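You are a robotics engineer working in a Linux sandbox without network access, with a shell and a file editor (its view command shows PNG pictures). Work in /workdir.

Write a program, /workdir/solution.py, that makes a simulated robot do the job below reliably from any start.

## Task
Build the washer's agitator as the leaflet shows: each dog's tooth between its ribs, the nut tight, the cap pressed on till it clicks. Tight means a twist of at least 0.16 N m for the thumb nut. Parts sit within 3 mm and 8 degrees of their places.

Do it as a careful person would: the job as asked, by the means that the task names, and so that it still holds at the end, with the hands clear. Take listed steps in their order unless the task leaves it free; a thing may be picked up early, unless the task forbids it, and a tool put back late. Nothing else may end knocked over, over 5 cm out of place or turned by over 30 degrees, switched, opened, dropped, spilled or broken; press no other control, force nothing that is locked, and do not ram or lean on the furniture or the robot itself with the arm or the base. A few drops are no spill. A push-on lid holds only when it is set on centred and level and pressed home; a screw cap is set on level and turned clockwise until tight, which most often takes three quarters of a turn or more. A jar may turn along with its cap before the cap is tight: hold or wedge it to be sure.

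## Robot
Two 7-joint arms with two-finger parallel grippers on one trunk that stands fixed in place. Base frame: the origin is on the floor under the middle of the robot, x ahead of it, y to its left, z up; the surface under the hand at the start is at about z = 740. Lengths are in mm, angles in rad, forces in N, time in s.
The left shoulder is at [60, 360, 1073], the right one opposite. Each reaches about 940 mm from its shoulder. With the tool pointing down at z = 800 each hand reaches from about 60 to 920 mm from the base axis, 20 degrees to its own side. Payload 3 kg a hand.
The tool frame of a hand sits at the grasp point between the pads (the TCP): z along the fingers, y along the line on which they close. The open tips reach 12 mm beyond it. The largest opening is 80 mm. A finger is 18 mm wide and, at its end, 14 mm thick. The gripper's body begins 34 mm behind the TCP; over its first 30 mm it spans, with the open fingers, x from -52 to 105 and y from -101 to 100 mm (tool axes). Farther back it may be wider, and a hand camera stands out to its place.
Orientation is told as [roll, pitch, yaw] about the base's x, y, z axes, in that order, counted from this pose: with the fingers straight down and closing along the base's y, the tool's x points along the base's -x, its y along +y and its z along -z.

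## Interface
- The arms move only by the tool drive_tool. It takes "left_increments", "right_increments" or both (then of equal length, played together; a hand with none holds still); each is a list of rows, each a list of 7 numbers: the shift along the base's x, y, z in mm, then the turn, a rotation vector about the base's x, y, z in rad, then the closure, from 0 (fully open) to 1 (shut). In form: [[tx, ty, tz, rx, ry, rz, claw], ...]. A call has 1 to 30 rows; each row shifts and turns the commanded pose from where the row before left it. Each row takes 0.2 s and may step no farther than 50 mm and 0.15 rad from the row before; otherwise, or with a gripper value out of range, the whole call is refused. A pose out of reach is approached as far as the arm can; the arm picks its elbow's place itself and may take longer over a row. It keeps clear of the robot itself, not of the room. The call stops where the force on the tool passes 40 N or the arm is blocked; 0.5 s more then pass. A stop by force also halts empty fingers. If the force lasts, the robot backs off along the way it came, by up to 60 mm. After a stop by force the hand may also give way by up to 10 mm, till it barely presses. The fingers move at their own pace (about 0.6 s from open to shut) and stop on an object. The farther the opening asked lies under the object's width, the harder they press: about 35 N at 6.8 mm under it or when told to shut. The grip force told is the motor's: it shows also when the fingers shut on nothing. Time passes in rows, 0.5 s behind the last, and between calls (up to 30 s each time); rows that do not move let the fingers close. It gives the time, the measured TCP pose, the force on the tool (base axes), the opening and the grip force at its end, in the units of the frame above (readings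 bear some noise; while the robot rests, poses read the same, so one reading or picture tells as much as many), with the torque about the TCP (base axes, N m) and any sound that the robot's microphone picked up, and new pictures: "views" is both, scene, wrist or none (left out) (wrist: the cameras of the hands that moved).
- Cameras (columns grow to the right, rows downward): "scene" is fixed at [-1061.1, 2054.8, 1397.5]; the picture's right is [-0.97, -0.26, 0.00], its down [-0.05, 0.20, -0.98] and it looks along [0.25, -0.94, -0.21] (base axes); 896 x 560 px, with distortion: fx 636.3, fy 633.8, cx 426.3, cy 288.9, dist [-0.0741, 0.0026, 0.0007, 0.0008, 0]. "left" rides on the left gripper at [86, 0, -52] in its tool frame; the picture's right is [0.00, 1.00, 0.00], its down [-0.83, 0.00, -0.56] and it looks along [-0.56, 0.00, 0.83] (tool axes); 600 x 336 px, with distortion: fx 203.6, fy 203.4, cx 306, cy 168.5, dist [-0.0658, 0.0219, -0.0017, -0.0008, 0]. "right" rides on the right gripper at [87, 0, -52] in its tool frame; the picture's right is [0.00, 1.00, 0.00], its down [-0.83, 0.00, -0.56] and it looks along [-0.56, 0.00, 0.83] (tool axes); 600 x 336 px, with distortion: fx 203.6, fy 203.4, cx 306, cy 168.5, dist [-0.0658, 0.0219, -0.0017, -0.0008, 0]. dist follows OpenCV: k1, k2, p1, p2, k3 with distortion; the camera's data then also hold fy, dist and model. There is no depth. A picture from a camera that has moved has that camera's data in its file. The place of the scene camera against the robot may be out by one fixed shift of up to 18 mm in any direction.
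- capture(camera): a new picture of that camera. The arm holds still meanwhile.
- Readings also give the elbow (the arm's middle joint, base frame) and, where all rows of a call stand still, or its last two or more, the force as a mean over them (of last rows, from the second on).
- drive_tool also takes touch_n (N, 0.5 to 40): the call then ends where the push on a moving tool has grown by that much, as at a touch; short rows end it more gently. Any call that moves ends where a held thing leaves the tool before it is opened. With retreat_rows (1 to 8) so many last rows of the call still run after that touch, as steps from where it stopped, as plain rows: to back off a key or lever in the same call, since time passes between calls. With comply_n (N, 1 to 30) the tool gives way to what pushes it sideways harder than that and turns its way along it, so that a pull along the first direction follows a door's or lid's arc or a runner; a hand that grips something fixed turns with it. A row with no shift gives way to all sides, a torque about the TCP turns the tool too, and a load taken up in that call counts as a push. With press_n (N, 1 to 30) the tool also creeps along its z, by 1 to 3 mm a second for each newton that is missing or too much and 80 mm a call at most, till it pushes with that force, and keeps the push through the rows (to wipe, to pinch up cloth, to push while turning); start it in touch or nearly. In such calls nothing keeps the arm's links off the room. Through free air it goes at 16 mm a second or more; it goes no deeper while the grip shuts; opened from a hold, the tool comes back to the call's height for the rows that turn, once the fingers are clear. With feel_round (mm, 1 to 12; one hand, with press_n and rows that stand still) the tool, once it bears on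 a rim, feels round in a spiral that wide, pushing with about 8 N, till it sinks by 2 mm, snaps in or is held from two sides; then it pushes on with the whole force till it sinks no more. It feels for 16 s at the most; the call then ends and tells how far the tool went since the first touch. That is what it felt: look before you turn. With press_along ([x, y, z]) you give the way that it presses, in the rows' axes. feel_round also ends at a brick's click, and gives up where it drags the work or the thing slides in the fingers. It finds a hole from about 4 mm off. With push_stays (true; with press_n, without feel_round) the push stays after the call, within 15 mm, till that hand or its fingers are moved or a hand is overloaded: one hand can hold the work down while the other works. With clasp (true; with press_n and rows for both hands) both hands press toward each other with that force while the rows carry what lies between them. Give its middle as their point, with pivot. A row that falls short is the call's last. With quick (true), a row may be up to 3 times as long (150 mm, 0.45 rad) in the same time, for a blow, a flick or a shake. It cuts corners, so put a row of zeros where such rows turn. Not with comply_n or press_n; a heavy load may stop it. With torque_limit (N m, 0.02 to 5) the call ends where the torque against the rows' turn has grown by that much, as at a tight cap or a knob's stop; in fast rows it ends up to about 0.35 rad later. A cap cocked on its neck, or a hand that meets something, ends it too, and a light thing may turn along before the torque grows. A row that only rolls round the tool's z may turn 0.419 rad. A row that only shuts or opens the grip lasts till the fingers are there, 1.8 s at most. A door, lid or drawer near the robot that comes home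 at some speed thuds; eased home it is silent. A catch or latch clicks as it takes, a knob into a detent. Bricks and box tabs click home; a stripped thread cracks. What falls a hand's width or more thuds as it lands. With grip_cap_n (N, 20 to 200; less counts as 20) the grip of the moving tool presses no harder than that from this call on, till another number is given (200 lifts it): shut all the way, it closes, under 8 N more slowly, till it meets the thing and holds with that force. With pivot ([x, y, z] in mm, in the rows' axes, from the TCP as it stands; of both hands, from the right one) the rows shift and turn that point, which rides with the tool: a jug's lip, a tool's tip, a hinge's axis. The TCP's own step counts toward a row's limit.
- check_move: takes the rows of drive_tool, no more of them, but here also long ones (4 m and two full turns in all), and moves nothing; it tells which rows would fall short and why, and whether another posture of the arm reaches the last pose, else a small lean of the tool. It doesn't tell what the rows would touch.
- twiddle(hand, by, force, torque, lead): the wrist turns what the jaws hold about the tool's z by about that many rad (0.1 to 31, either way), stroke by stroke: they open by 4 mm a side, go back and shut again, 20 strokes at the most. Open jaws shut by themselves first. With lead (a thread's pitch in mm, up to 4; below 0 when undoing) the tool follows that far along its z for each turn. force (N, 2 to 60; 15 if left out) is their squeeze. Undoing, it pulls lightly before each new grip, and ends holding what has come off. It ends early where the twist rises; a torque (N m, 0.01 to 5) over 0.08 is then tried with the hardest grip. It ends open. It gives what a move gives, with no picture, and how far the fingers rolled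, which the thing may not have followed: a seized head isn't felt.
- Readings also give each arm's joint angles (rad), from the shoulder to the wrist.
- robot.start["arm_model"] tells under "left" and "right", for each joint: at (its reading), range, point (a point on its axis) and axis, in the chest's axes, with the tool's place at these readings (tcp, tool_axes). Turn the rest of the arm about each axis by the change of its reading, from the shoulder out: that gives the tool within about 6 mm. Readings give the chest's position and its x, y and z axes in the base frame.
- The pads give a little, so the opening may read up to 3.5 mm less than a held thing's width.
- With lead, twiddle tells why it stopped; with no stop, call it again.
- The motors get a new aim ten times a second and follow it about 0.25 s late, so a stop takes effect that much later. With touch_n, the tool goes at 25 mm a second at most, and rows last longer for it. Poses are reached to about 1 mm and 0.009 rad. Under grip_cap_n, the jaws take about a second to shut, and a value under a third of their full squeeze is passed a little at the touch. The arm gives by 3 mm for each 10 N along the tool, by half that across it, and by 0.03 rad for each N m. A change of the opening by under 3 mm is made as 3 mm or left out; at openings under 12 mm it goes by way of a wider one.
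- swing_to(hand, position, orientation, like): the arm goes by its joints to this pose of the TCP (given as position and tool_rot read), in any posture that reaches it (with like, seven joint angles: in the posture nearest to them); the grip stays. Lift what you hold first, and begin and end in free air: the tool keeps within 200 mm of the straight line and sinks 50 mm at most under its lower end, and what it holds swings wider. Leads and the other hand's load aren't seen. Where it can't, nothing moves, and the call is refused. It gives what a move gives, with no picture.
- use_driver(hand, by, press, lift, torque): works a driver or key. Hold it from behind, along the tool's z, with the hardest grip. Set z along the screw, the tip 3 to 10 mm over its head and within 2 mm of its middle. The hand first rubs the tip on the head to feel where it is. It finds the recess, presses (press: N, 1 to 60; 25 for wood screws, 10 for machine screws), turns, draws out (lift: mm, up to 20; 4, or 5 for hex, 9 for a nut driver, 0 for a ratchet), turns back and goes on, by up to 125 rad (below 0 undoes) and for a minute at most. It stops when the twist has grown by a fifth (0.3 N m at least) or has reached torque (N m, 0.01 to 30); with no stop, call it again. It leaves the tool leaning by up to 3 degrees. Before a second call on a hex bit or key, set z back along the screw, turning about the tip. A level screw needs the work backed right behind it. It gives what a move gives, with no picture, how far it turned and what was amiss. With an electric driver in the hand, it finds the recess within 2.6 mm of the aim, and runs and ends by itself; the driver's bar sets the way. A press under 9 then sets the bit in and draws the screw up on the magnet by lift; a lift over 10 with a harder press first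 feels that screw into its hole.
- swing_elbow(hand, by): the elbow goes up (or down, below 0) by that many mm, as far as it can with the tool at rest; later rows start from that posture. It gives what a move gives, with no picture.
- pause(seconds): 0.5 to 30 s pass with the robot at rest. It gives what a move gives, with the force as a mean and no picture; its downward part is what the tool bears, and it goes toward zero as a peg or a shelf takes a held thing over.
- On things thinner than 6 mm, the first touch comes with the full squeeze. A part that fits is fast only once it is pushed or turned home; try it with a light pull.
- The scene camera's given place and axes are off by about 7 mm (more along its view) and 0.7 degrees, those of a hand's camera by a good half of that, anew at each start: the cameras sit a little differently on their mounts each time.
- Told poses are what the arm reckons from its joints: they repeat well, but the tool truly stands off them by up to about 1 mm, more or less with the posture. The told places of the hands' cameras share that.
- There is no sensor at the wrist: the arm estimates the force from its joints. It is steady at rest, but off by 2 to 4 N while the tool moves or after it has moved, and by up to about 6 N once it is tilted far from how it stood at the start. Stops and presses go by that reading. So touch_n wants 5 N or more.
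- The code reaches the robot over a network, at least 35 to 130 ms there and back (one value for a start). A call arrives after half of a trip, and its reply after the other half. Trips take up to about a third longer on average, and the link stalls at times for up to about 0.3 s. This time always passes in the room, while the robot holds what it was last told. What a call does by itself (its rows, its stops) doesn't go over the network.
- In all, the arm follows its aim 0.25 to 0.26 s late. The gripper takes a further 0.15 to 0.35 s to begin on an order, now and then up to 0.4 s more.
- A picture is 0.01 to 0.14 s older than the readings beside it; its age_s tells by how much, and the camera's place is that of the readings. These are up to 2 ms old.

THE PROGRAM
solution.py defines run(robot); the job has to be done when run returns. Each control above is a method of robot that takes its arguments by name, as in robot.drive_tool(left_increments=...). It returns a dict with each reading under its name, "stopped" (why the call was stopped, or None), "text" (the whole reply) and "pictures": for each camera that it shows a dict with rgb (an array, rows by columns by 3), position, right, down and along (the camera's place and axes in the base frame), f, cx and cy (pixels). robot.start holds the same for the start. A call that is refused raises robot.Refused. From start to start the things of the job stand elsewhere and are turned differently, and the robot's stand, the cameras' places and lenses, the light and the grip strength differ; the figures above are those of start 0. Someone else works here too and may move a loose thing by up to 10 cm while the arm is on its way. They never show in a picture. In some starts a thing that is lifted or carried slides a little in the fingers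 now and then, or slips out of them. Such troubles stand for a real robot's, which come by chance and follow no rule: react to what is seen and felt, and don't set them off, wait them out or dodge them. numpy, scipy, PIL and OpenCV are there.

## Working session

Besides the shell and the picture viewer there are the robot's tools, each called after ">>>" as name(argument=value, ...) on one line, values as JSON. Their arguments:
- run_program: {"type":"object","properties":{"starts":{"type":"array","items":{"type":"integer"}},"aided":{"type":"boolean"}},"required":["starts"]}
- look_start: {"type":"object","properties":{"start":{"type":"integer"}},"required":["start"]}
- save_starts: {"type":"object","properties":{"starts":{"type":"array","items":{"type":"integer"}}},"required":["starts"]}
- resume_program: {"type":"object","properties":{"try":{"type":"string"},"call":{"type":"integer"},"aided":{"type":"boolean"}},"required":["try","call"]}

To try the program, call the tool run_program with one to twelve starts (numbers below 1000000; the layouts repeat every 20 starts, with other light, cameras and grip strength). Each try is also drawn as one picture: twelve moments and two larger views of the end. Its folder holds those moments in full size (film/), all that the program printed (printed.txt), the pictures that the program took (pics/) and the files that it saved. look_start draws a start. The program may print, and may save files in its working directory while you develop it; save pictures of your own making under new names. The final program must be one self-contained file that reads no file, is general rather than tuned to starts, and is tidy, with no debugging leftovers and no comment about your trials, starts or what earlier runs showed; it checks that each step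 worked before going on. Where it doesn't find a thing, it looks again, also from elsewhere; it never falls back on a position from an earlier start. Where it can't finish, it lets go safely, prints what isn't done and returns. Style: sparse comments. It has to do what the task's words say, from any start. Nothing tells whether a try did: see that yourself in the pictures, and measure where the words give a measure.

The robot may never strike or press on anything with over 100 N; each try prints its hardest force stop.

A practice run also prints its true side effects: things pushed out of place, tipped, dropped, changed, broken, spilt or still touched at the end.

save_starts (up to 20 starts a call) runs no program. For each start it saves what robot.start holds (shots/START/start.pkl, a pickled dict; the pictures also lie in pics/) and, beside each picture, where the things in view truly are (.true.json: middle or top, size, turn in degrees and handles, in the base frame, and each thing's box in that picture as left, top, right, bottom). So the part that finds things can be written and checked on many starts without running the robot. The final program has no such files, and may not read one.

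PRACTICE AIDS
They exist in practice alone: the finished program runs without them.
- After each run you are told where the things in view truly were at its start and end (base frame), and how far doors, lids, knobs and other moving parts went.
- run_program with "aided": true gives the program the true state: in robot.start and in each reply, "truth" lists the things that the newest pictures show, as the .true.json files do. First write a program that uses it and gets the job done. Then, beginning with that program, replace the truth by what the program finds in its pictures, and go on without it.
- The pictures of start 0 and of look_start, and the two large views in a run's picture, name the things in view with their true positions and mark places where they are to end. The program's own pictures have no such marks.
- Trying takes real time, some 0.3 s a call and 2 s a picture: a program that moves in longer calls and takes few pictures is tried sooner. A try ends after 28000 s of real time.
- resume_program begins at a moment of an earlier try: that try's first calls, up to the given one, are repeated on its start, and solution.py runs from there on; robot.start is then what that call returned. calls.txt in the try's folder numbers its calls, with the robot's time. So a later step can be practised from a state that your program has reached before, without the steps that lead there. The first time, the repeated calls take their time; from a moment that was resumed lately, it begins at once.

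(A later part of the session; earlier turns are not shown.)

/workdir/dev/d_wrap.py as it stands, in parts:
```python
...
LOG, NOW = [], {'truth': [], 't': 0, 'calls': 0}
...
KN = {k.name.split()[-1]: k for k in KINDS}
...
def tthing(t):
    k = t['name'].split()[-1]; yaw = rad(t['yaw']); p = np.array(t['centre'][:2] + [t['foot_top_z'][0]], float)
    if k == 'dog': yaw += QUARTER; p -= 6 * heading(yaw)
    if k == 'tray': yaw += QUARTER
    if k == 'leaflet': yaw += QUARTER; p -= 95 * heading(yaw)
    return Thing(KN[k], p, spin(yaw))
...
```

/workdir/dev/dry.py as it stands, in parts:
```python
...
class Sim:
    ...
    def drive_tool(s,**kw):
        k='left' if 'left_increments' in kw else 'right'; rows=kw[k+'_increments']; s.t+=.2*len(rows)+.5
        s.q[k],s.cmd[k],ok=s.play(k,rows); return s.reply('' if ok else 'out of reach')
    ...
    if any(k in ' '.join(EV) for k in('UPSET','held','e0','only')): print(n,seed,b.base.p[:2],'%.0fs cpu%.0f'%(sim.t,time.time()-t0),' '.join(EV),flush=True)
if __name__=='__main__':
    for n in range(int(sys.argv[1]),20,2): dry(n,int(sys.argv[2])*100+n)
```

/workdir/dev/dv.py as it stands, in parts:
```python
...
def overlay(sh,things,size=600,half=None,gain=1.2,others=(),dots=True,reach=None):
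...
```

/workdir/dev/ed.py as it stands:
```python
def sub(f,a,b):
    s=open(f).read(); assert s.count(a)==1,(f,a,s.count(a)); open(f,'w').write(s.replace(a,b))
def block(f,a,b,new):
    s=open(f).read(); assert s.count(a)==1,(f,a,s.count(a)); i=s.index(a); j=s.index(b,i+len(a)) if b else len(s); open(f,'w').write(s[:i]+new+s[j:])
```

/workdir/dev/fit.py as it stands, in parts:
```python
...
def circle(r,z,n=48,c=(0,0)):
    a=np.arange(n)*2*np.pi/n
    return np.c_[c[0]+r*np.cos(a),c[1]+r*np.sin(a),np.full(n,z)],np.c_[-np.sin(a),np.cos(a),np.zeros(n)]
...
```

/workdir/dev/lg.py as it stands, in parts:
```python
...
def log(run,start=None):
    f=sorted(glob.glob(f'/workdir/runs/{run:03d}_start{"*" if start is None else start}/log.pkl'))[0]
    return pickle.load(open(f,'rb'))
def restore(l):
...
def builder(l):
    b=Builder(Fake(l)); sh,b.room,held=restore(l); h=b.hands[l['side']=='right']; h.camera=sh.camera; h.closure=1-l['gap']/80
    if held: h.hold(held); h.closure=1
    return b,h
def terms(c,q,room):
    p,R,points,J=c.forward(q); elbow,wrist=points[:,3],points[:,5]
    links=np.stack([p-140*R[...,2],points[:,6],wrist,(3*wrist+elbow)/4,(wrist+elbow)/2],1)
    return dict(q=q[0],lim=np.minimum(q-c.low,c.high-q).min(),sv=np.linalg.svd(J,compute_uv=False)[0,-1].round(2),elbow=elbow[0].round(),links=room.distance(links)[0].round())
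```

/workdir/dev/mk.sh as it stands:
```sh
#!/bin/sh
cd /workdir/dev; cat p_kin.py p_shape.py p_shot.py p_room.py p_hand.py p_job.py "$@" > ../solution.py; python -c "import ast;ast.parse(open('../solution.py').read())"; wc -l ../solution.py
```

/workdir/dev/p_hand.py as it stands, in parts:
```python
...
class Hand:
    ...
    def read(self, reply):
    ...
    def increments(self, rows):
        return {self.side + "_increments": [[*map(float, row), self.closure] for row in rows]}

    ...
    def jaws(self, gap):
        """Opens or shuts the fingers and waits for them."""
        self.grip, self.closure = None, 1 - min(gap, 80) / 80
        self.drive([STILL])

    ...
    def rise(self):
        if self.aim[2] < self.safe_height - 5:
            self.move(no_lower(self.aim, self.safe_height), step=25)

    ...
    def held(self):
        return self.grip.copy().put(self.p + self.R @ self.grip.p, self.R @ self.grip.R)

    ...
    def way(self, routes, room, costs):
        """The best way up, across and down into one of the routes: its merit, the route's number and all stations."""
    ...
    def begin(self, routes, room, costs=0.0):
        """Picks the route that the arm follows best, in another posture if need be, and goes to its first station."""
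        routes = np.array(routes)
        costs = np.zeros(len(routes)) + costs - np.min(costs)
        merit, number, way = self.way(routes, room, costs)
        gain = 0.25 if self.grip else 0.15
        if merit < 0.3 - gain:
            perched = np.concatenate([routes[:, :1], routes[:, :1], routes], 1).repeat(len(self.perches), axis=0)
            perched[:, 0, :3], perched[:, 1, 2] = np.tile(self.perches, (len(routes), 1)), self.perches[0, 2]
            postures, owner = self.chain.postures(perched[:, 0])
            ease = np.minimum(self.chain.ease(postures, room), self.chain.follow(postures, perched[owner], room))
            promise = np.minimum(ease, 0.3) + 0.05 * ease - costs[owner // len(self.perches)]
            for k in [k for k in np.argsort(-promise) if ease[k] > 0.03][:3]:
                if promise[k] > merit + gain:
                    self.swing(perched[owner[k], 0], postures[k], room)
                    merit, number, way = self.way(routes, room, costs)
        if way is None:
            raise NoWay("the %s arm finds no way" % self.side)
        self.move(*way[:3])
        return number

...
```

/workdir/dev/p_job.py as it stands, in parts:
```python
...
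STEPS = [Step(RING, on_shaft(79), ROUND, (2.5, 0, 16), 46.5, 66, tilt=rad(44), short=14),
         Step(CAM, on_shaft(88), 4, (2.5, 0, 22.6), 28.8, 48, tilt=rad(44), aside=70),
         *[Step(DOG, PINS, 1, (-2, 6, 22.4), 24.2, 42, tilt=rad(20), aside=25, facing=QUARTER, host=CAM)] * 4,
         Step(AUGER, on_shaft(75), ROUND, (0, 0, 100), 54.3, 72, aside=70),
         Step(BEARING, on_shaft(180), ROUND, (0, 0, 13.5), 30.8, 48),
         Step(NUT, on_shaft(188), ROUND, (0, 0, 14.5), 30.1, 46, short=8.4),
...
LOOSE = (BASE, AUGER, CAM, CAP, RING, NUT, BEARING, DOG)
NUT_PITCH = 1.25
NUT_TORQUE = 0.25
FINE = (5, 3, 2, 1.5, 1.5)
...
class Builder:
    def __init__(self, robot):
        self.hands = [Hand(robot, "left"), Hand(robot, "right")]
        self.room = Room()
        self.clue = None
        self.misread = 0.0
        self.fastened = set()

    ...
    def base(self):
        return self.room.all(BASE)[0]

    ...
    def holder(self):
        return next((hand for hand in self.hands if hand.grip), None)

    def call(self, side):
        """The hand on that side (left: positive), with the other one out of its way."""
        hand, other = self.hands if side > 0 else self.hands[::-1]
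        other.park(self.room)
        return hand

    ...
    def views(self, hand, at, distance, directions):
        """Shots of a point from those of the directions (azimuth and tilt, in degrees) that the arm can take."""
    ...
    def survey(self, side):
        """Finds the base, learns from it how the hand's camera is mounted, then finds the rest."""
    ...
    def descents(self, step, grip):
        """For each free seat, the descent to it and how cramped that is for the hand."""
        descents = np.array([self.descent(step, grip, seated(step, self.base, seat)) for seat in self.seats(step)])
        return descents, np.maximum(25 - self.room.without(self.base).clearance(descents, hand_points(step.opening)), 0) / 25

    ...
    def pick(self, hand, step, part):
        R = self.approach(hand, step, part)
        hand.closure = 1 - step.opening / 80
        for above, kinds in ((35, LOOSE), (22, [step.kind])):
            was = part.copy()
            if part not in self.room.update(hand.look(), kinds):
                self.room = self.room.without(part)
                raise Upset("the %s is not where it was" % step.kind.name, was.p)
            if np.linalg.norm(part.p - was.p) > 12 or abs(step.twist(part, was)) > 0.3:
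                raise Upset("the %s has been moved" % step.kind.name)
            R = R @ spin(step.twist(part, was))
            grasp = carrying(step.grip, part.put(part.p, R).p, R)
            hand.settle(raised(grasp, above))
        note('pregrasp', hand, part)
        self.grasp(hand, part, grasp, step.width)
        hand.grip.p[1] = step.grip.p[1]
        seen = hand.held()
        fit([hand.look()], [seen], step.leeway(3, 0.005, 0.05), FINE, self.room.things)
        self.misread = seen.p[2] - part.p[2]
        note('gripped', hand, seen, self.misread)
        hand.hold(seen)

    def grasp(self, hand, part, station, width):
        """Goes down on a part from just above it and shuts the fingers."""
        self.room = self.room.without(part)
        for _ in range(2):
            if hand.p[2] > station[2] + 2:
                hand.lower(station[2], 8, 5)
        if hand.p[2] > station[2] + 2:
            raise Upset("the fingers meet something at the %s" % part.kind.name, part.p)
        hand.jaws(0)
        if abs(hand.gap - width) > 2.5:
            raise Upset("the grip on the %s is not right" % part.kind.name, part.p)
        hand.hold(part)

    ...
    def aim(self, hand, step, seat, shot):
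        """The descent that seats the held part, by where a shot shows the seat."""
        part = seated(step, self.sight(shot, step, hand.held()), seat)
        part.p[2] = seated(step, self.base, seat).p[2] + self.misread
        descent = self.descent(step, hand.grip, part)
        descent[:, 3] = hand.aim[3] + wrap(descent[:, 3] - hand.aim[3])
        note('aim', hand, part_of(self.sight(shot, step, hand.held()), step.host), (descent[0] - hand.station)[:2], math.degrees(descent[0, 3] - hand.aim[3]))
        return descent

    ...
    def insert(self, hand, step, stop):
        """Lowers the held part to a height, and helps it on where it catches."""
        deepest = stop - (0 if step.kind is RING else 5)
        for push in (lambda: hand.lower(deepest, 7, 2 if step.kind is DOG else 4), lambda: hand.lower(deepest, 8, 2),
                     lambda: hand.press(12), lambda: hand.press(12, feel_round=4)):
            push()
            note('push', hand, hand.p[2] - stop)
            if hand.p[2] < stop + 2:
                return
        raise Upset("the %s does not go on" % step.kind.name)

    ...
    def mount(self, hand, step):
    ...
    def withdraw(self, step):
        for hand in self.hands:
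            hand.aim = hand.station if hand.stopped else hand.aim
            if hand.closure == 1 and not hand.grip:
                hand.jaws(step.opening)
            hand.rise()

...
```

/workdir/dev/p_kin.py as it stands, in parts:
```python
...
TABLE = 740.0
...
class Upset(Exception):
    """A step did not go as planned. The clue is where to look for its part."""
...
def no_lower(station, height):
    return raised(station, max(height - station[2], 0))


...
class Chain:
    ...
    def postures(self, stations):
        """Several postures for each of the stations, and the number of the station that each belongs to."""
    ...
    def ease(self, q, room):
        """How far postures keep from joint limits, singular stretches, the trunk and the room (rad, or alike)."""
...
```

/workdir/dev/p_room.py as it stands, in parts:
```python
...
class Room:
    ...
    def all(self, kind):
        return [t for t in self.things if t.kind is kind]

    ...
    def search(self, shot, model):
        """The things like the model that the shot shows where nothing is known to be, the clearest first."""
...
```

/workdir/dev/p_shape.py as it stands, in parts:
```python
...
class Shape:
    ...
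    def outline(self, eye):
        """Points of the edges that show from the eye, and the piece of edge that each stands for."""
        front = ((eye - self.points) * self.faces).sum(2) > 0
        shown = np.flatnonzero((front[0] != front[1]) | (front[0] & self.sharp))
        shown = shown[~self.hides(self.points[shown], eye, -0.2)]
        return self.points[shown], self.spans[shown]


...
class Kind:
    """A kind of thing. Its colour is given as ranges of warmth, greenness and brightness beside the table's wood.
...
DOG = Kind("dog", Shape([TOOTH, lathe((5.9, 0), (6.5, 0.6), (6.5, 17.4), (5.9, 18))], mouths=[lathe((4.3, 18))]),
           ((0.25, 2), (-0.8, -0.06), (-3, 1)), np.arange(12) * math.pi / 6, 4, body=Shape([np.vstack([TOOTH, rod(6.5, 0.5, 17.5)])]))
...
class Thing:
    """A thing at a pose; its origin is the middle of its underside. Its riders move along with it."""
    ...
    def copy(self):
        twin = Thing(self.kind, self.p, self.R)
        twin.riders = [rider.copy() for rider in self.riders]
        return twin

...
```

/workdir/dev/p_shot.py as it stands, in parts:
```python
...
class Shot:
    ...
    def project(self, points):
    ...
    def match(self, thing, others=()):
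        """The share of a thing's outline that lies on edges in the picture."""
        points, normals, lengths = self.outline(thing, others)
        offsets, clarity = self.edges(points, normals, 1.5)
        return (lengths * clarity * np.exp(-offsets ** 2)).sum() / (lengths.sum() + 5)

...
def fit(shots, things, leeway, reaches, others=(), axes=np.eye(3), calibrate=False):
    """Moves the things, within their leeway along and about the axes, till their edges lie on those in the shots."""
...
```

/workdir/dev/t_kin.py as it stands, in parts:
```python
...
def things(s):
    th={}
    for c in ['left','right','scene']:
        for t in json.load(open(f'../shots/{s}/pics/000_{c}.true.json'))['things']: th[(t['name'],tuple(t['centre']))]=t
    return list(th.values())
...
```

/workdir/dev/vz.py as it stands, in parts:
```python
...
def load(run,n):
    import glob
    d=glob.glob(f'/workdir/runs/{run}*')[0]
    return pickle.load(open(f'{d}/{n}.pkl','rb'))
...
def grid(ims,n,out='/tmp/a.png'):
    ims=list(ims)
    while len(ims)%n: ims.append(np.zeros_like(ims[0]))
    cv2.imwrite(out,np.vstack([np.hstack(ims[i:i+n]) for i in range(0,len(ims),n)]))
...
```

```bash
cd /workdir/runs; cat > ../dev/st.py <<'E'
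import sys,glob,re,numpy as np,collections
D=collections.defaultdict(list)
for f in sorted(glob.glob('/workdir/runs/%s_*/notes.txt'%sys.argv[1])):
    L=open(f).read().split('\n')
    for i,l in enumerate(L):
        if ' check ' in l:
            k=l.split()[3]; v=re.findall(r'\[([^\]]*)\]',l); tail=l.split(']')[-1].split()
            D[k,' after ' in L[i+1]].append([*map(float,v[-1].split()),*map(float,tail[:3]),tail[3]=='True',tail[3]=='None'])
np.set_printoptions(precision=2,suppress=True,linewidth=200)
for k in sorted(D): a=np.array(D[k])[:,2:]; print(k,len(a),'z,yaw,tilt,match,shown,none mean',a.mean(0),'min',a.min(0)[:4],'max',a.max(0)[:4])
E
python ../dev/st.py 025
```

```text
('auger', False) 6 z,yaw,tilt,match,shown,none mean [0.42 0.   0.45 0.69 1.   0.  ] min [0.   0.   0.06 0.65] max [0.9  0.   1.7  0.75]
('auger', True) 6 z,yaw,tilt,match,shown,none mean [0.55 0.   0.23 0.72 1.   0.  ] min [0.3  0.   0.03 0.66] max [0.7  0.   0.36 0.77]
('bearing', False) 6 z,yaw,tilt,match,shown,none mean [-0.23  0.    0.9   0.82  1.    0.  ] min [-0.6   0.    0.56  0.77] max [0.3  0.   1.53 0.85]
('bearing', True) 6 z,yaw,tilt,match,shown,none mean [-0.23  0.    0.64  0.83  1.    0.  ] min [-0.5   0.    0.23  0.81] max [0.3 0.  1.  0.9]
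('cam', False) 8 z,yaw,tilt,match,shown,none mean [ 0.93 -0.06  0.33  0.81  1.    0.  ] min [ 0.5  -0.69  0.18  0.66] max [1.2  0.2  0.59 0.86]
('cam', True) 8 z,yaw,tilt,match,shown,none mean [ 2.01 -0.2   0.59  0.76  1.    0.  ] min [ 1.4  -1.5   0.16  0.59] max [4.1  0.46 1.82 0.84]
('cap', False) 6 z,yaw,tilt,match,shown,none mean [0.62 0.   0.75 0.91 0.   1.  ] min [0.3  0.   0.4  0.88] max [0.9  0.   1.6  0.94]
('cap', True) 6 z,yaw,tilt,match,shown,none mean [0.62 0.   0.75 0.9  0.   1.  ] min [0.3  0.   0.23 0.86] max [0.9  0.   1.48 0.94]
('dog', False) 30 z,yaw,tilt,match,shown,none mean [-0.33 -0.92  0.41  0.8   0.33  0.67] min [-1.6  -3.98  0.07  0.62] max [1.   0.98 1.07 0.85]
('dog', True) 30 z,yaw,tilt,match,shown,none mean [0.42 0.26 0.59 0.73 1.   0.  ] min [-1.3  -1.54  0.14  0.63] max [1.8  2.42 1.71 0.8 ]
('nut', False) 6 z,yaw,tilt,match,shown,none mean [0.95 0.   0.69 0.69 1.   0.  ] min [0.3  0.   0.36 0.63] max [1.4  0.   1.13 0.73]
('nut', True) 6 z,yaw,tilt,match,shown,none mean [0.87 0.   0.54 0.68 1.   0.  ] min [0.3  0.   0.34 0.62] max [1.6  0.   0.78 0.73]
('ring', False) 8 z,yaw,tilt,match,shown,none mean [-0.35  0.    0.61  0.79  0.88  0.12] min [-1.6   0.    0.23  0.7 ] max [0.1  0.   1.   0.84]
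('ring', True) 8 z,yaw,tilt,match,shown,none mean [-0.67  0.    0.6   0.81  0.75  0.25] min [-3.6   0.    0.42  0.74] max [0.4  0.   0.85 0.85]
```

```bash
cd /workdir/dev; export OMP_NUM_THREADS=1 OPENBLAS_NUM_THREADS=1
cat > t12.py <<'E'
from lg import *
L=log(25,4); ims=[]
for i in (48,49,43,44,45):
    l=L[i]; sh,room,held=restore(l)
    t=min([tthing(t) for t in l['truth'] if t['name'].endswith('dog')],key=lambda t:np.linalg.norm(t.p-l['tcp']))
    f=t.copy(); fit([sh],[f],[3,3,3,.005,.005,.05],FINE,room.things if held else [])
    print(i,l['tcp'],f.p-t.p,sh.match(t),sh.match(f))
    ims+=[overlay(sh,[t],300,half=35,gain=1.6),overlay(sh,[f],300,half=35,gain=1.6)]
grid(ims[::2]+ims[1::2],5)
E
python t12.py
```

```text
48 [459.9 246.8 801.2] [-0.069 -0.39   2.949] 0.25946884263363523 0.77563049751122
49 [460.3 245.8 766. ] [-0.587  0.781  3.601] 0.23205595724931913 0.7783573455046181
43 [620.7 -14.1 980.6] [-0.832 -1.249  1.787] 0.5878807818486516 0.6929683732314629
44 [601.5 -30.6 873.3] [-0.374  0.108  1.029] 0.12310867391779193 0.1490459839511428
45 [601.6 -30.5 888.2] [ 0.222  0.284 -0.119] 0.2018618606134567 0.20255136080866698
```

View /tmp/a.png

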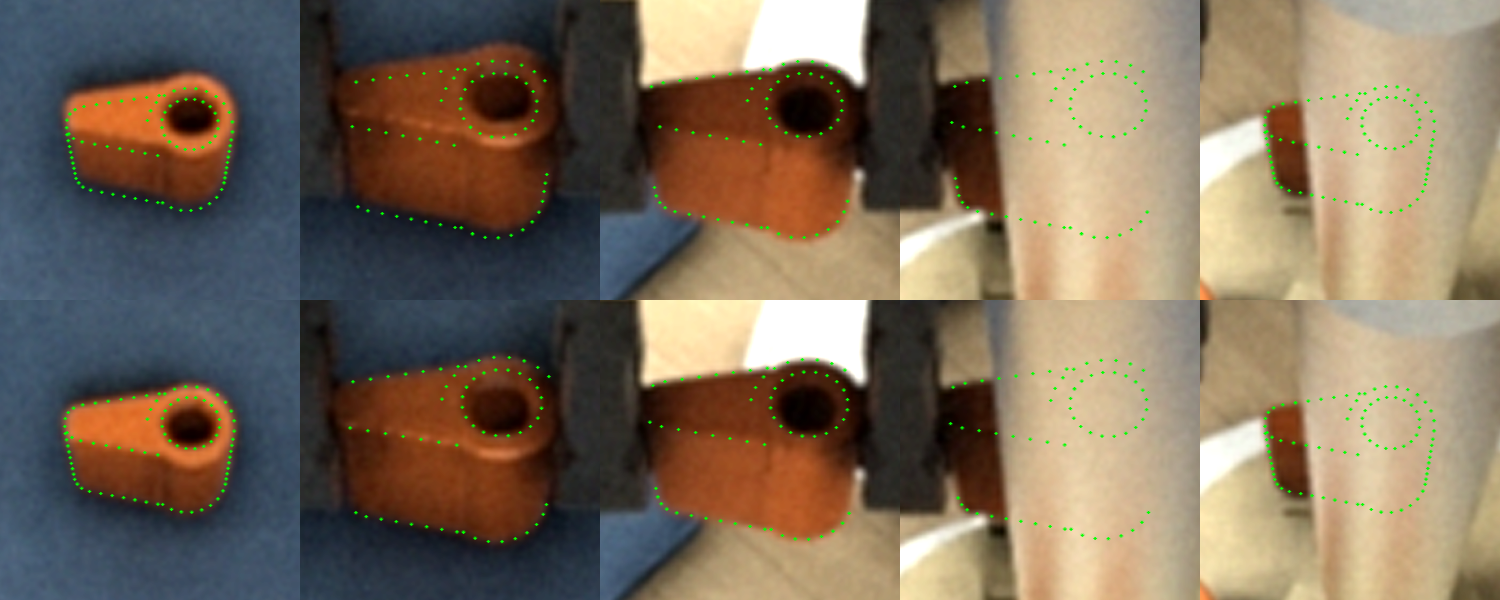

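```bash
cd /workdir/dev; cat > st2.py <<'E'
import sys,glob,re,numpy as np,collections
D=collections.defaultdict(list)
def errs(l):
    az=np.radians(float(re.search(r'az(-?\d+)',l)[1])); R=np.array([[np.cos(az),np.sin(az),0,0],[-np.sin(az),np.cos(az),0,0],[0,0,1,0],[0,0,0,1]])
    return [R@np.array(e.split(),float) for e in re.findall(r'err\[([^\]]*)\]',l)]
for f in sorted(glob.glob('/workdir/runs/%s_*/notes.txt'%sys.argv[1])):
    L=open(f).read().split('\n')
    for i,l in enumerate(L):
        w=l.split()
        if len(w)>3 and w[2] in('pregrasp','gripped') and 'err' in l: D[re.search(r'g[\d.]+ (\w+)',l)[1],w[2]].append(errs(l)[0])
        if ' inhand ' in l and ' aim ' in L[i+1] and 'err' in l and 'err' in L[i+1]:
            k=re.search(r'g[\d.]+ (\w+)',l)[1]; e=errs(l)[l.endswith('True')]; D[k,'inhand'].append(e)
            h=errs(L[i+2] if k=='dog' and ' aim ' in L[i+2] else L[i+1])[0]; D[k,'rel'].append(e-h)
np.set_printoptions(precision=1,suppress=True,linewidth=200)
for k in sorted(D): a=np.array(D[k]); print(k,len(a),'mean',a.mean(0),'sd',a.std(0),'max',abs(a).max(0))
E
python st2.py 025
```

```text
('auger', 'gripped') 6 mean [ 0.4 -0.1  1.3  0. ] sd [0.4 0.5 0.3 0. ] max [1.  1.  1.8 0. ]
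('auger', 'inhand') 6 mean [0.1 0.1 1.8 0. ] sd [0.6 0.9 0.6 0. ] max [1.1 1.8 2.6 0. ]
('auger', 'pregrasp') 6 mean [0.1 0.1 0.  0. ] sd [0.5 0.3 0.  0. ] max [0.9 0.5 0.  0. ]
('auger', 'rel') 6 mean [ 0.4  0.4  1.7 -0.1] sd [0.6 0.5 0.4 0.2] max [1.3 1.2 2.5 0.5]
('bearing', 'gripped') 6 mean [-0.5  0.3  1.5  0. ] sd [0.5 0.5 0.3 0. ] max [1.1 1.2 2.1 0. ]
('bearing', 'inhand') 6 mean [0.2 0.6 1.2 0. ] sd [0.6 0.5 0.7 0. ] max [1.4 1.4 2.4 0. ]
('bearing', 'pregrasp') 6 mean [0. 0. 0. 0.] sd [0.6 0.5 0.  0. ] max [1.1 0.8 0.  0. ]
('bearing', 'rel') 6 mean [0.  0.6 0.3 0.1] sd [0.6 0.7 0.4 0.3] max [0.9 1.7 0.8 0.6]
('cam', 'gripped') 8 mean [-0.   0.4  1.7  0.1] sd [0.8 0.7 0.5 0.4] max [1.5 1.3 2.3 0.7]
('cam', 'inhand') 9 mean [0.  0.6 1.8 0.1] sd [0.4 0.5 0.7 0.5] max [1.  1.5 2.8 0.6]
('cam', 'pregrasp') 8 mean [-0.1  0.3  0.  -0. ] sd [0.8 0.7 0.  0.4] max [1.3 1.7 0.  0.7]
('cam', 'rel') 9 mean [ 0.3  0.2  1.8 -0. ] sd [0.6 0.6 0.5 0.5] max [1.1 1.1 2.7 1. ]
('cap', 'gripped') 6 mean [0.5 0.1 1.3 0. ] sd [0.3 0.3 0.3 0. ] max [1.  0.6 1.8 0. ]
('cap', 'inhand') 6 mean [0.8 0.7 1.7 0. ] sd [0.8 0.6 0.6 0. ] max [2.5 1.8 2.5 0. ]
('cap', 'pregrasp') 6 mean [0.5 0.1 0.  0. ] sd [0.2 0.6 0.  0. ] max [0.9 0.9 0.  0. ]
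('cap', 'rel') 6 mean [0.5 0.4 1.  0.1] sd [0.9 0.5 0.4 0.2] max [2.3 1.2 1.4 0.4]
('dog', 'gripped') 32 mean [-1.   0.4  3.   0.2] sd [0.8 0.6 0.7 0.5] max [2.2 1.5 4.  1.4]
('dog', 'inhand') 30 mean [-0.6  0.2  2.  -0.2] sd [0.8 0.7 0.8 0.2] max [2.1 1.3 3.6 0.6]
('dog', 'pregrasp') 32 mean [0.6 0.2 0.  0.8] sd [0.9 0.6 0.  0.8] max [2.2 1.4 0.  2.5]
('dog', 'rel') 30 mean [-0.4 -0.1  0.6 -0.1] sd [0.5 0.4 0.5 0.5] max [1.7 0.8 1.4 1.1]
('nut', 'gripped') 6 mean [-0.9  0.2  1.6  0. ] sd [0.3 0.6 0.2 0. ] max [1.4 1.2 1.9 0. ]
('nut', 'inhand') 6 mean [-0.1  0.   1.4  0. ] sd [0.3 0.6 0.2 0. ] max [0.8 0.9 1.6 0. ]
('nut', 'pregrasp') 6 mean [-0.1 -0.   0.   0. ] sd [0.5 0.3 0.  0. ] max [0.7 0.6 0.  0. ]
('nut', 'rel') 6 mean [ 0.   0.2  0.7 -0.1] sd [0.6 0.6 0.4 0.3] max [0.8 1.2 1.2 0.6]
('ring', 'gripped') 8 mean [-0.3 -0.2  0.8  0. ] sd [1.1 0.6 0.7 0. ] max [2.2 1.4 1.9 0. ]
('ring', 'inhand') 8 mean [0.1 0.  0.7 0. ] sd [0.8 0.6 0.7 0. ] max [1.5 1.2 1.7 0. ]
('ring', 'pregrasp') 8 mean [-0.1 -0.1  0.   0. ] sd [0.9 0.7 0.  0. ] max [1.7 1.5 0.  0. ]
('ring', 'rel') 8 mean [-0.1  0.2  0.5 -0. ] sd [0.4 0.5 0.4 0.3] max [0.7 0.9 1.  0.5]
```

```bash
cd /workdir/dev; export OMP_NUM_THREADS=1 OPENBLAS_NUM_THREADS=1
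cat > t10.py <<'E'
from lg import *
L=log(25,4)
for l in L[-4:]: print(l['q'],l['tcp'])
b,h=builder(L[-1]); step=STEPS[2]; c=h.chain
D,cr=b.descents(step,h.grip); print(D,cr,h.aim)
q,o=c.postures(D[:,2]); 
for k in range(len(q)): print(terms(c,q[k:k+1],b.room), c.ease(q[k:k+1],b.room))
print(h.way(D,b.room,cr))
E
python t10.py | cut -c1-250; tail -5 ../runs/025_start4/calls.txt | cut -c1-200; grep -c check_move ../runs/025_start4/calls.txt
```

```text
[0.405 0.499 0.164 1.606 0.291 1.141 1.206] [601.4 -30.4 984. ]
[ 0.672  0.01  -0.305  2.546 -0.415  0.808 -0.723] [458.6 246.4 896.6]
[ 0.709  0.295 -0.351  2.527 -0.356  0.557 -0.668] [459.9 246.8 801.2]
[ 0.691  0.407 -0.33   2.501 -0.346  0.473 -0.654] [460.3 245.8 766. ]
[[[625.083 -91.18  984.     -0.827   0.344]
  [608.165 -72.774 984.     -0.827   0.344]
  [608.165 -72.774 856.     -0.827   0.344]]] [0.] [460.3   245.8   766.     -1.354   0.344]
{'q': array([ 1.281,  1.433, -1.357,  1.025,  1.162,  1.757, -0.551]), 'lim': np.float64(0.2950028934436475), 'sv': np.float64(0.23), 'elbow': array([ 228.,   81., 1099.]), 'links': array([ 83.,  55., 133., 139., 168.])} [-0.096]
{'q': array([ 1.259,  1.351, -1.221,  1.034,  1.025,  1.692, -0.525]), 'lim': np.float64(0.3773063774465193), 'sv': np.float64(0.23), 'elbow': array([ 230.,   84., 1114.]), 'links': array([ 83.,  55., 134., 143., 174.])} [-0.078]
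{'q': array([ 0.989,  1.033, -0.524,  1.084,  0.378,  1.466, -0.316]), 'lim': np.float64(0.6944475933501315), 'sv': np.float64(0.22), 'elbow': array([ 264.,  125., 1173.]), 'links': array([ 83.,  55., 136., 160., 194.])} [0.126]
{'q': array([ 0.708,  0.961, -0.043,  1.095, -0.015,  1.426, -0.145]), 'lim': np.float64(0.7664146609759296), 'sv': np.float64(0.22), 'elbow': array([ 295.,  163., 1186.]), 'links': array([ 83.,  55., 137., 164., 196.])} [0.317]
{'q': array([ 0.429,  1.01 ,  0.429,  1.082, -0.394,  1.47 ,  0.018]), 'lim': np.float64(0.7174104050693564), 'sv': np.float64(0.22), 'elbow': array([ 325.,  201., 1177.]), 'links': array([ 83.,  55., 138., 162., 189.])} [0.324]
{'q': array([ 0.218,  1.16 ,  0.865,  1.054, -0.773,  1.585,  0.155]), 'lim': np.float64(0.5674712773293686), 'sv': np.float64(0.23), 'elbow': array([ 350.,  231., 1150.]), 'links': array([ 83.,  55., 137., 155., 177.])} [0.28]
{'q': array([ 0.097,  1.398,  1.306,  1.022, -1.198,  1.774,  0.253]), 'lim': np.float64(0.3300988933426532), 'sv': np.float64(0.23), 'elbow': array([ 366.,  250., 1106.]), 'links': array([ 83.,  55., 137., 143., 159.])} [0.105]
(-inf, None, None)
195 310.6 s drive_tool
196 311.5 s drive_tool
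197 314.2 s drive_tool
198 315.8 s check_move
199 318.4 s drive_tool
33
```

```bash
cd /workdir/dev; python - <<'E'
from ed import *
f='p_hand.py'
block(f,'            perched = np.concatenate','            postures, owner =','''            perched = np.array([[np.r_[perch, route[0, 3:]], no_lower(route[0], self.safe_height), *route]
                                for route in routes for perch in self.perches])
''')
f='p_job.py'
block(f,'        seen = hand.held()\n','    def grasp(','\n')
sub(f,'        self.misread = 0.0\n','')
sub(f,'+ self.misread','+ SIGHT_BIAS')
sub(f,'NUT_PITCH = 1.25\n','SIGHT_BIAS = 1.5\nNUT_PITCH = 1.25\n')
sub(f,'''        raise Upset("the %s does not go on" % step.kind.name)''','''        if hand.p[2] > stop + 4.5:
            raise Upset("the %s does not go on" % step.kind.name)''')
E
cat > x_drop.py <<'E'

def run(robot):
    b = Builder(robot); rng = np.random.default_rng(int(abs(robot.start['left_position'][0]) * 10))
    for side in (1, -1): b.survey(side)
    variant = rng.integers(3); print('variant', variant); cases = []
    try:
      for n, step in enumerate(STEPS):
        try:
            part = b.room.all(step.kind)[0]; h = b.call(part.p[1]); b.pick(h, step, part)
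            if variant >= 1 and n < 2 or variant == 2 and n == 6:
                b.mount(h, step); continue
            h.rise(); goal = np.r_[b.base.p[:2], h.aim[2:]]; f = rng.uniform(0.1, 1.05) if n % 2 else rng.uniform(0.55, 1.0)
            at = h.aim + (goal - h.aim) * f; more = (goal - h.aim) / np.linalg.norm(goal - h.aim)
            rows = h.rows([at - 90 * more * (f > 0.35)], 45); h.aim = at - 90 * more * (f > 0.35)
            inc = h.increments(rows); h.grip = None; h.closure = 1 - (step.width + 14) / 80; rows2 = h.rows([h.aim + 135 * more], 45.1); h.aim = h.aim + 135 * more
            k = h.side + '_increments'; h.read(robot.drive_tool(**{k: inc[k] + h.increments(rows2)[k]})); h.aim = h.station; h.jaws(70)
            first = len(LOG); name = step.kind.name.split()[-1]; seen = []
            for sh in b.views(h, np.r_[at[:2], TABLE], 340, ((0, 20), (-90, 20), (90, 20))): seen += NOW['truth']
            known = [t.p for th in b.room.things for t in th.parts if t.kind is step.kind]
            new = [t for t in seen if t['name'].endswith(name) and all(np.linalg.norm(np.array(t['centre'][:2]) - p[:2]) > 12 for p in known)]
            if not new: print(name, 'unseen'); continue
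            t = new[-1]; mid = len(LOG); c = np.array(t['centre'])
            list(b.views(b.call(c[1]), c + rng.normal(0, 6, 3), 200, ((0, 10), (-90, 10), (90, 10), (180, 10))))
            cases.append((name, first, mid, len(LOG), t, at))
            print(name, c - b.base.p, t['tilt'], end=';')
            b.room.things.append(Thing(Kind(step.kind.name if name != 'dog' else 'dog', step.kind.shape, step.kind.colour), c - step.kind.body.middle, np.eye(3)) if name != 'dog' else Thing(DOG, c - DOG.body.middle, np.eye(3)))
        except Upset as u:
            print('UPSET', str(u)[:50]); b.withdraw(step)
            if b.holder: b.holder.jaws(70)
    except Exception: print(traceback.format_exc()[-400:])
    pickle.dump(LOG, open('log.pkl', 'wb')); pickle.dump(cases, open('cases.pkl', 'wb'))
E
./mk.sh d_wrap.py x_drop.py
```

```text
1233 ../solution.py
```

>>> run_program(starts=[0,6,11,12,14,17], aided=true)

```text
start 0: the program ran to its end; ended at 445 s after 266 calls; force stops 0; side effects: none; picture: runs/026_start0/film.png
truly, at the start (base frame, mm): agitator base middle [448.0, 19.0, 841.0], turned 100.0 degrees; thrust ring middle [583.0, 252.0, 748.0], turned -98.0 degrees; ratchet cam middle [589.0, 357.0, 753.0], turned -98.0 degrees; ratchet dog middle [424.0, 367.0, 753.0], turned -88.0 degrees; ratchet dog middle [413.0, 291.0, 753.0], turned -113.0 degrees; ratchet dog middle [493.0, 355.0, 753.0], turned -106.0 degrees; ratchet dog middle [482.0, 284.0, 753.0], turned -78.0 degrees; spiral auger middle [581.0, -317.0, 796.0], turned -89.0 degrees; agitator cap middle [452.0, -387.0, 767.0], turned -89.0 degrees; blue auger tray middle [521.0, -318.0, 746.0], turned -89.0 degrees; blue ratchet tray middle [508.0, 323.0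, 746.0], turned -98.0 degrees; agitator leaflet middle [843.0, -16.0, 873.0], turned -75.0 degrees
truly, at the end (base frame, mm): agitator base middle [448.0, 19.0, 841.0], turned 100.0 degrees; ratchet cam middle [448.0, 19.0, 837.0], turned -80.0 degrees; ratchet dog middle [433.0, 188.0, 745.0], turned 59.0 degrees; ratchet dog middle [402.0, 131.0, 745.0], turned 165.0 degrees; ratchet dog middle [450.0, 88.0, 761.0], turned -112.0 degrees; ratchet dog middle [467.0, 150.0, 749.0], turned -79.0 degrees; spiral auger middle [581.0, -317.0, 796.0], turned -89.0 degrees; bronze bearing middle [444.0, -244.0, 748.0], turned -89.0 degrees; thumb nut middle [420.0, -312.0, 751.0], turned -89.0 degrees; agitator cap middle [452.0, -387.0, 767.0], turned -89.0 degrees; blue ratchet tray middle [508.0, 323.0, 746.0], turned -98.0 degrees; agitator leaflet middle [843.0, -16.0, 873.0], turned -75.0 degrees
variant 2
dog [-15.1 168.1   5. ] 90;dog [ 1.9 68.1 21. ] 57;dog [ 1.9 68.1 21. ] 57;dog [ 18.9 130.1   9. ] 0;Traceback (most recent call last):
  File "solution.py", line 1211, in run
    part = b.room.all(step.kind)[0]; h = b.call(part.p[1]); b.pick(h, step, part)
           ~~~~~~~~~~~~~~~~~~~~~^^^
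IndexError: list index out of range

start 6: the program ran to its end; ended at 240 s after 132 calls; force stops 0; side effects: none; picture: runs/026_start6/film.png
truly, at the start (base frame, mm): agitator base middle [602.0, 46.0, 841.0], turned 97.0 degrees; thrust ring middle [628.0, 304.0, 748.0], turned -90.0 degrees; ratchet cam middle [618.0, 409.0, 753.0], turned -90.0 degrees; ratchet dog middle [454.0, 396.0, 753.0], turned -80.0 degrees; ratchet dog middle [454.0, 318.0, 753.0], turned -105.0 degrees; ratchet dog middle [524.0, 394.0, 753.0], turned -98.0 degrees; ratchet dog middle [524.0, 322.0, 753.0], turned -70.0 degrees; spiral auger middle [637.0, -222.0, 796.0], turned -91.0 degrees; bronze bearing middle [504.0, -144.0, 748.0], turned -91.0 degrees; thumb nut middle [477.0, -210.0, 751.0], turned -91.0 degrees; agitator cap middle [505.0, -287.0, 767.0], turned -91.0 degrees; blue auger tray middle [577.0, -221.0, 746.0], turned -91.0 degrees; blue ratchet tray middle [543.0, 365.0, 746.0], turned -90.0 degrees
truly, at the end (base frame, mm): agitator base middle [537.0, 25.0, 841.0], turned 96.0 degrees; thrust ring middle [568.0, 116.0, 751.0], turned -105.0 degrees; ratchet cam middle [610.0, 205.0, 755.0], turned -92.0 degrees; ratchet dog middle [454.0, 396.0, 753.0], turned -80.0 degrees; ratchet dog middle [454.0, 318.0, 753.0], turned -105.0 degrees; ratchet dog middle [524.0, 394.0, 753.0], turned -98.0 degrees; ratchet dog middle [524.0, 322.0, 753.0], turned -70.0 degrees; spiral auger middle [637.0, -222.0, 796.0], turned -91.0 degrees; bronze bearing middle [504.0, -144.0, 748.0], turned -91.0 degrees; thumb nut middle [477.0, -210.0, 751.0], turned -91.0 degrees; agitator cap middle [505.0, -287.0, 767.0], turned -91.0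 degrees; blue ratchet tray middle [543.0, 365.0, 746.0], turned -90.0 degrees; agitator leaflet middle [893.0, 69.0, 873.0], turned -82.0 degrees; yellow switch middle [677.0, 206.0, 445.0], turned -76.0 degrees
variant 0
ring [ -96.3 -189.4    8. ] 0;cam [  9.7 159.6  15. ] 9;escent(step, grip, seated(step, self.base, seat)) for seat in self.seats(step)])
                                                                                             ~~~~~~~~~~^^^^^^
  File "solution.py", line 955, in seats
    host = part_of(self.base, step.host)
  File "solution.py", line 854, in part_of
    return next(part for part in assembly.parts if part.kind is kind)
StopIteration

start 11: the program ran to its end; ended at 403 s after 234 calls; force stops 0; side effects: none; picture: runs/026_start11/film.png
truly, at the start (base frame, mm): agitator base middle [585.0, 84.0, 841.0], turned -8.0 degrees; thrust ring middle [645.0, 355.0, 748.0], turned -90.0 degrees; ratchet cam middle [634.0, 459.0, 753.0], turned -90.0 degrees; ratchet dog middle [470.0, 444.0, 753.0], turned -80.0 degrees; ratchet dog middle [471.0, 367.0, 753.0], turned -105.0 degrees; ratchet dog middle [540.0, 443.0, 753.0], turned -98.0 degrees; ratchet dog middle [540.0, 371.0, 753.0], turned -70.0 degrees; spiral auger middle [625.0, -181.0, 796.0], turned -90.0 degrees; bronze bearing middle [490.0, -104.0, 748.0], turned -90.0 degrees; thumb nut middle [465.0, -171.0, 751.0], turned -90.0 degrees; agitator cap middle [494.0, -248.0, 767.0], turned -90.0 degrees; blue ratchet tray middle [559.0, 414.0, 746.0], turned -90.0 degrees; blue auger tray middle [565.0, -180.0, 746.0], turned -90.0 degrees
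truly, at the end (base frame, mm): agitator base middle [585.0, 84.0, 841.0], turned -8.0 degrees; thrust ring middle [591.0, 368.0, 748.0], turned -90.0 degrees; ratchet cam middle [585.0, 85.0, 828.0], turned -98.0 degrees; ratchet dog middle [470.0, 444.0, 753.0], turned -80.0 degrees; ratchet dog middle [471.0, 367.0, 753.0], turned -105.0 degrees; ratchet dog middle [540.0, 443.0, 753.0], turned -98.0 degrees; ratchet dog middle [540.0, 371.0, 753.0], turned -70.0 degrees; spiral auger middle [677.0, -180.0, 787.0], turned 119.0 degrees; bronze bearing middle [535.0, -5.0, 748.0], turned -99.0 degrees; thumb nut middle [653.0, -26.0, 748.0], turned -55.0 degrees; agitator cap middle [544.0, -169.0, 767.0], turned 89.0 degrees; blue auger tray middle [565.0, -180.0, 746.0], turned -90.0 degrees
variant 1
UPSET the thrust ring has been moved
UPSET there is no room for the fingers at the dog
UPSET there is no room for the fingers at the dog
UPSET there is no room for the fingers at the dog
UPSET there is no room for the fingers at the dog
auger [  92.9 -266.6   47. ] 113;bearing [-50.  -90.8   8. ] 15;nut [  68.6 -111.8    8. ] 0;cap [ -40.4 -254.8   27. ] 180;

start 12: the program ran to its end; ended at 694 s after 393 calls; force stops 0; side effects: none; picture: runs/026_start12/film.png
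truly, at the start (base frame, mm): agitator base middle [462.0, -67.0, 841.0], turned -102.0 degrees; thrust ring middle [528.0, 160.0, 748.0], turned -97.0 degrees; ratchet cam middle [530.0, 265.0, 753.0], turned -97.0 degrees; ratchet dog middle [365.0, 271.0, 753.0], turned -87.0 degrees; ratchet dog middle [356.0, 194.0, 753.0], turned -112.0 degrees; ratchet dog middle [435.0, 261.0, 753.0], turned -105.0 degrees; ratchet dog middle [426.0, 189.0, 753.0], turned -77.0 degrees; spiral auger middle [527.0, -386.0, 796.0], turned -85.0 degrees; bronze bearing middle [385.0, -324.0, 748.0], turned -85.0 degrees; thumb nut middle [367.0, -393.0, 751.0], turned -85.0 degrees; agitator cap middle [403.0, -466.0, 767.0], turned -85.0 degrees; blue ratchet tray middle [450.0, 229.0, 746.0], turned -97.0 degrees; agitator leaflet middle [764.0, 56.0, 873.0], turned -99.0 degrees; blue auger tray middle [467.0, -392.0, 746.0], turned -85.0 degrees
truly, at the end (base frame, mm): agitator base middle [462.0, -67.0, 841.0], turned -102.0 degrees; ratchet cam middle [462.0, -67.0, 837.0], turned 168.0 degrees; ratchet dog middle [420.0, 72.0, 745.0], turned 44.0 degrees; ratchet dog middle [476.0, 65.0, 745.0], turned 23.0 degrees; ratchet dog middle [466.0, -38.0, 841.0], turned 158.0 degrees; ratchet dog middle [545.0, 54.0, 745.0], turned 74.0 degrees; spiral auger middle [499.0, -447.0, 788.0], turned 10.0 degrees; bronze bearing middle [430.0, -173.0, 747.0], turned -82.0 degrees; thumb nut middle [417.0, -209.0, 748.0], turned -84.0 degrees; agitator cap middle [452.0, -235.0, 768.0], turned 171.0 degrees; blue auger tray middle [467.0, -392.0, 746.0], turned -85.0 degrees; agitator leaflet middle [764.0, 56.0, 873.0], turned -99.0 degrees
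variant 1
dog [-36.7 126.5   9. ] 0;dog [ 83.3 120.5   5. ] 90;dog [  4.3  28.5 101. ] 90;dog [ 13.4 132.1   5. ] 90;auger [  31.5 -383.7   48. ] 115;bearing [ -29.9 -106.1    7. ] 11;nut [ -42.9 -143.1    8. ] 0;cap [  -7.9 -169.1   28. ] 90;

start 14: the program ran to its end; ended at 542 s after 306 calls; force stops 0; side effects: none; picture: runs/026_start14/film.png
truly, at the start (base frame, mm): agitator base middle [469.0, -60.0, 841.0], turned 93.0 degrees; thrust ring middle [628.0, 191.0, 748.0], turned -93.0 degrees; ratchet cam middle [623.0, 297.0, 753.0], turned -93.0 degrees; ratchet dog middle [459.0, 291.0, 753.0], turned -83.0 degrees; ratchet dog middle [455.0, 213.0, 753.0], turned -108.0 degrees; ratchet dog middle [528.0, 285.0, 753.0], turned -101.0 degrees; ratchet dog middle [525.0, 213.0, 753.0], turned -73.0 degrees; spiral auger middle [619.0, -321.0, 796.0], turned -83.0 degrees; bronze bearing middle [475.0, -264.0, 748.0], turned -83.0 degrees; thumb nut middle [459.0, -333.0, 751.0], turned -83.0 degrees; agitator cap middle [498.0, -405.0, 767.0], turned -83.0 degrees; blue ratchet tray middle [546.0, 255.0, 746.0], turned -93.0 degrees; blue auger tray middle [559.0, -328.0, 746.0], turned -83.0 degrees
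truly, at the end (base frame, mm): agitator base middle [469.0, -60.0, 841.0], turned 93.0 degrees; ratchet cam middle [469.0, -59.0, 837.0], turned -178.0 degrees; ratchet dog middle [515.0, 88.0, 745.0], turned 160.0 degrees; ratchet dog middle [447.0, 66.0, 749.0], turned 95.0 degrees; ratchet dog middle [358.0, 65.0, 745.0], turned -95.0 degrees; ratchet dog middle [469.0, -26.0, 841.0], turned 165.0 degrees; spiral auger middle [526.0, -250.0, 801.0], turned -71.0 degrees; bronze bearing middle [470.0, -276.0, 748.0], turned -92.0 degrees; thumb nut middle [459.0, -333.0, 751.0], turned -83.0 degrees; agitator cap middle [457.0, -181.0, 763.0], turned 127.0 degrees; blue auger tray middle [559.0, -328.0, 746.0], turned -83.0 degrees; agitator leaflet middle [882.0, -9.0, 873.0], turned -81.0 degrees
variant 1
dog [-109.9  123.9    5. ] 90;dog [-20.9 124.9   9. ] 0;dog [ 47.1 146.9   5. ] 90;dog [  3.1  32.9 101. ] 97;auger [  51.4 -181.1   62. ] 7;UPSET there is no room for the fingers at the bearing
UPSET there is no room for the fingers at the thumb nut
cap [ -12.2 -122.2   23. ] 179;

start 17: the program ran to its end; ended at 233 s after 121 calls; force stops 0; side effects: none; picture: runs/026_start17/film.png
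truly, at the start (base frame, mm): agitator base middle [542.0, -21.0, 841.0], turned 160.0 degrees; thrust ring middle [651.0, 205.0, 748.0], turned -88.0 degrees; ratchet cam middle [636.0, 310.0, 753.0], turned -88.0 degrees; ratchet dog middle [473.0, 289.0, 753.0], turned -78.0 degrees; ratchet dog middle [476.0, 212.0, 753.0], turned -103.0 degrees; ratchet dog middle [543.0, 290.0, 753.0], turned -96.0 degrees; ratchet dog middle [546.0, 218.0, 753.0], turned -68.0 degrees; spiral auger middle [630.0, -307.0, 796.0], turned -91.0 degrees; bronze bearing middle [496.0, -230.0, 748.0], turned -91.0 degrees; thumb nut middle [470.0, -297.0, 751.0], turned -91.0 degrees; agitator cap middle [499.0, -374.0, 767.0], turned -91.0 degrees; blue ratchet tray middle [563.0, 262.0, 746.0], turned -88.0 degrees; agitator leaflet middle [887.0, -69.0, 873.0], turned -90.0 degrees; blue auger tray middle [570.0, -307.0, 746.0], turned -91.0 degrees
truly, at the end (base frame, mm): agitator base middle [542.0, -21.0, 841.0], turned 160.0 degrees; thrust ring middle [593.0, 81.0, 748.0], turned 39.0 degrees; ratchet cam middle [647.0, 149.0, 760.0], turned -66.0 degrees; ratchet dog middle [473.0, 289.0, 753.0], turned -78.0 degrees; ratchet dog middle [476.0, 212.0, 753.0], turned -103.0 degrees; ratchet dog middle [543.0, 290.0, 753.0], turned -96.0 degrees; ratchet dog middle [546.0, 218.0, 753.0], turned -68.0 degrees; spiral auger middle [630.0, -307.0, 796.0], turned -91.0 degrees; bronze bearing middle [496.0, -230.0, 748.0], turned -91.0 degrees; thumb nut middle [470.0, -297.0, 751.0], turned -91.0 degrees; agitator cap middle [499.0, -374.0, 767.0], turned -91.0 degrees; blue ratchet tray middle [563.0, 262.0, 746.0], turned -88.0 degrees; agitator leaflet middle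 [887.0, -69.0, 873.0], turned -90.0 degrees
variant 0
ring [ -44.8 -208.3    8. ] 0;cam [106.8 170.7  20. ] 10;escent(step, grip, seated(step, self.base, seat)) for seat in self.seats(step)])
                                                                                             ~~~~~~~~~~^^^^^^
  File "solution.py", line 955, in seats
    host = part_of(self.base, step.host)
  File "solution.py", line 854, in part_of
    return next(part for part in assembly.parts if part.kind is kind)
StopIteration
```

```bash
cd /workdir/dev; export OMP_NUM_THREADS=1 OPENBLAS_NUM_THREADS=1
cat > cs.py <<'E'
from lg import *
CASES=[]
for f in sorted(glob.glob('/workdir/runs/*/cases.pkl')):
    L=pickle.load(open(f.replace('cases','log'),'rb'))
    for name,first,mid,last,t,at in pickle.load(open(f,'rb')):
        if last-mid<2 or any(c['t']['centre']==t['centre'] for c in CASES): continue
        CASES.append(dict(run=f.split('/')[-2],kind=KN[name],far=L[first:mid],near=L[mid:last],t=t,at=at,c=np.array(t['centre'],float)))
def crop(l,c,half=45,size=190,things=()):
    sh=restore(l)[0]; uv=sh.project(c); s=size/2/half
    im=cv2.warpAffine(l['rgb'][...,::-1],np.array([[s,0,size/2-s*uv[0]],[0,s,size/2-s*uv[1]]]),(size,size),flags=cv2.INTER_CUBIC)
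    im=np.clip(im*1.25,0,255).astype(np.uint8)
    for t in things:
        for a in (sh.project(sh.outline(t,restore(l)[1].things)[0])-uv)*s+size/2: cv2.circle(im,(int(a[0]*16),int(a[1]*16)),12,(0,255,0),-1,cv2.LINE_AA,4)
    return cv2.rotate(im,cv2.ROTATE_180)
def half(c): return max(30,c['kind'].body.size*c['kind'].bulk*0.8)
if __name__=='__main__':
    ims=[]
    for i,c in enumerate(CASES):
        print(i,c['run'],c['kind'].name,c['t']['tilt'],len(c['far']),len(c['near']),end='; ')
        ims+=[crop(c['near'][k],c['c'],half(c)) for k in (0,1)]
    grid(ims,8)
E
python cs.py
```

```text
0 026_start0 dog 90 3 4; 1 026_start0 dog 57 3 4; 2 026_start0 dog 0 3 4; 3 026_start11 auger 113 3 4; 4 026_start11 bearing 15 3 4; 5 026_start11 thumb nut 0 3 4; 6 026_start11 cap 180 3 4; 7 026_start12 dog 0 3 4; 8 026_start12 dog 90 3 4; 9 026_start12 dog 90 3 4; 10 026_start12 dog 90 3 4; 11 026_start12 auger 115 3 4; 12 026_start12 bearing 11 3 4; 13 026_start12 thumb nut 0 3 4; 14 026_start12 cap 90 3 4; 15 026_start14 dog 90 3 4; 16 026_start14 dog 0 3 4; 17 026_start14 dog 90 3 4; 18 026_start14 dog 97 3 4; 19 026_start14 auger 7 3 4; 20 026_start14 cap 179 3 4; 21 026_start17 thrust ring 0 3 4; 22 026_start17 cam 10 3 4; 23 026_start6 thrust ring 0 3 4; 24 026_start6 cam 9 3 4; 
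```

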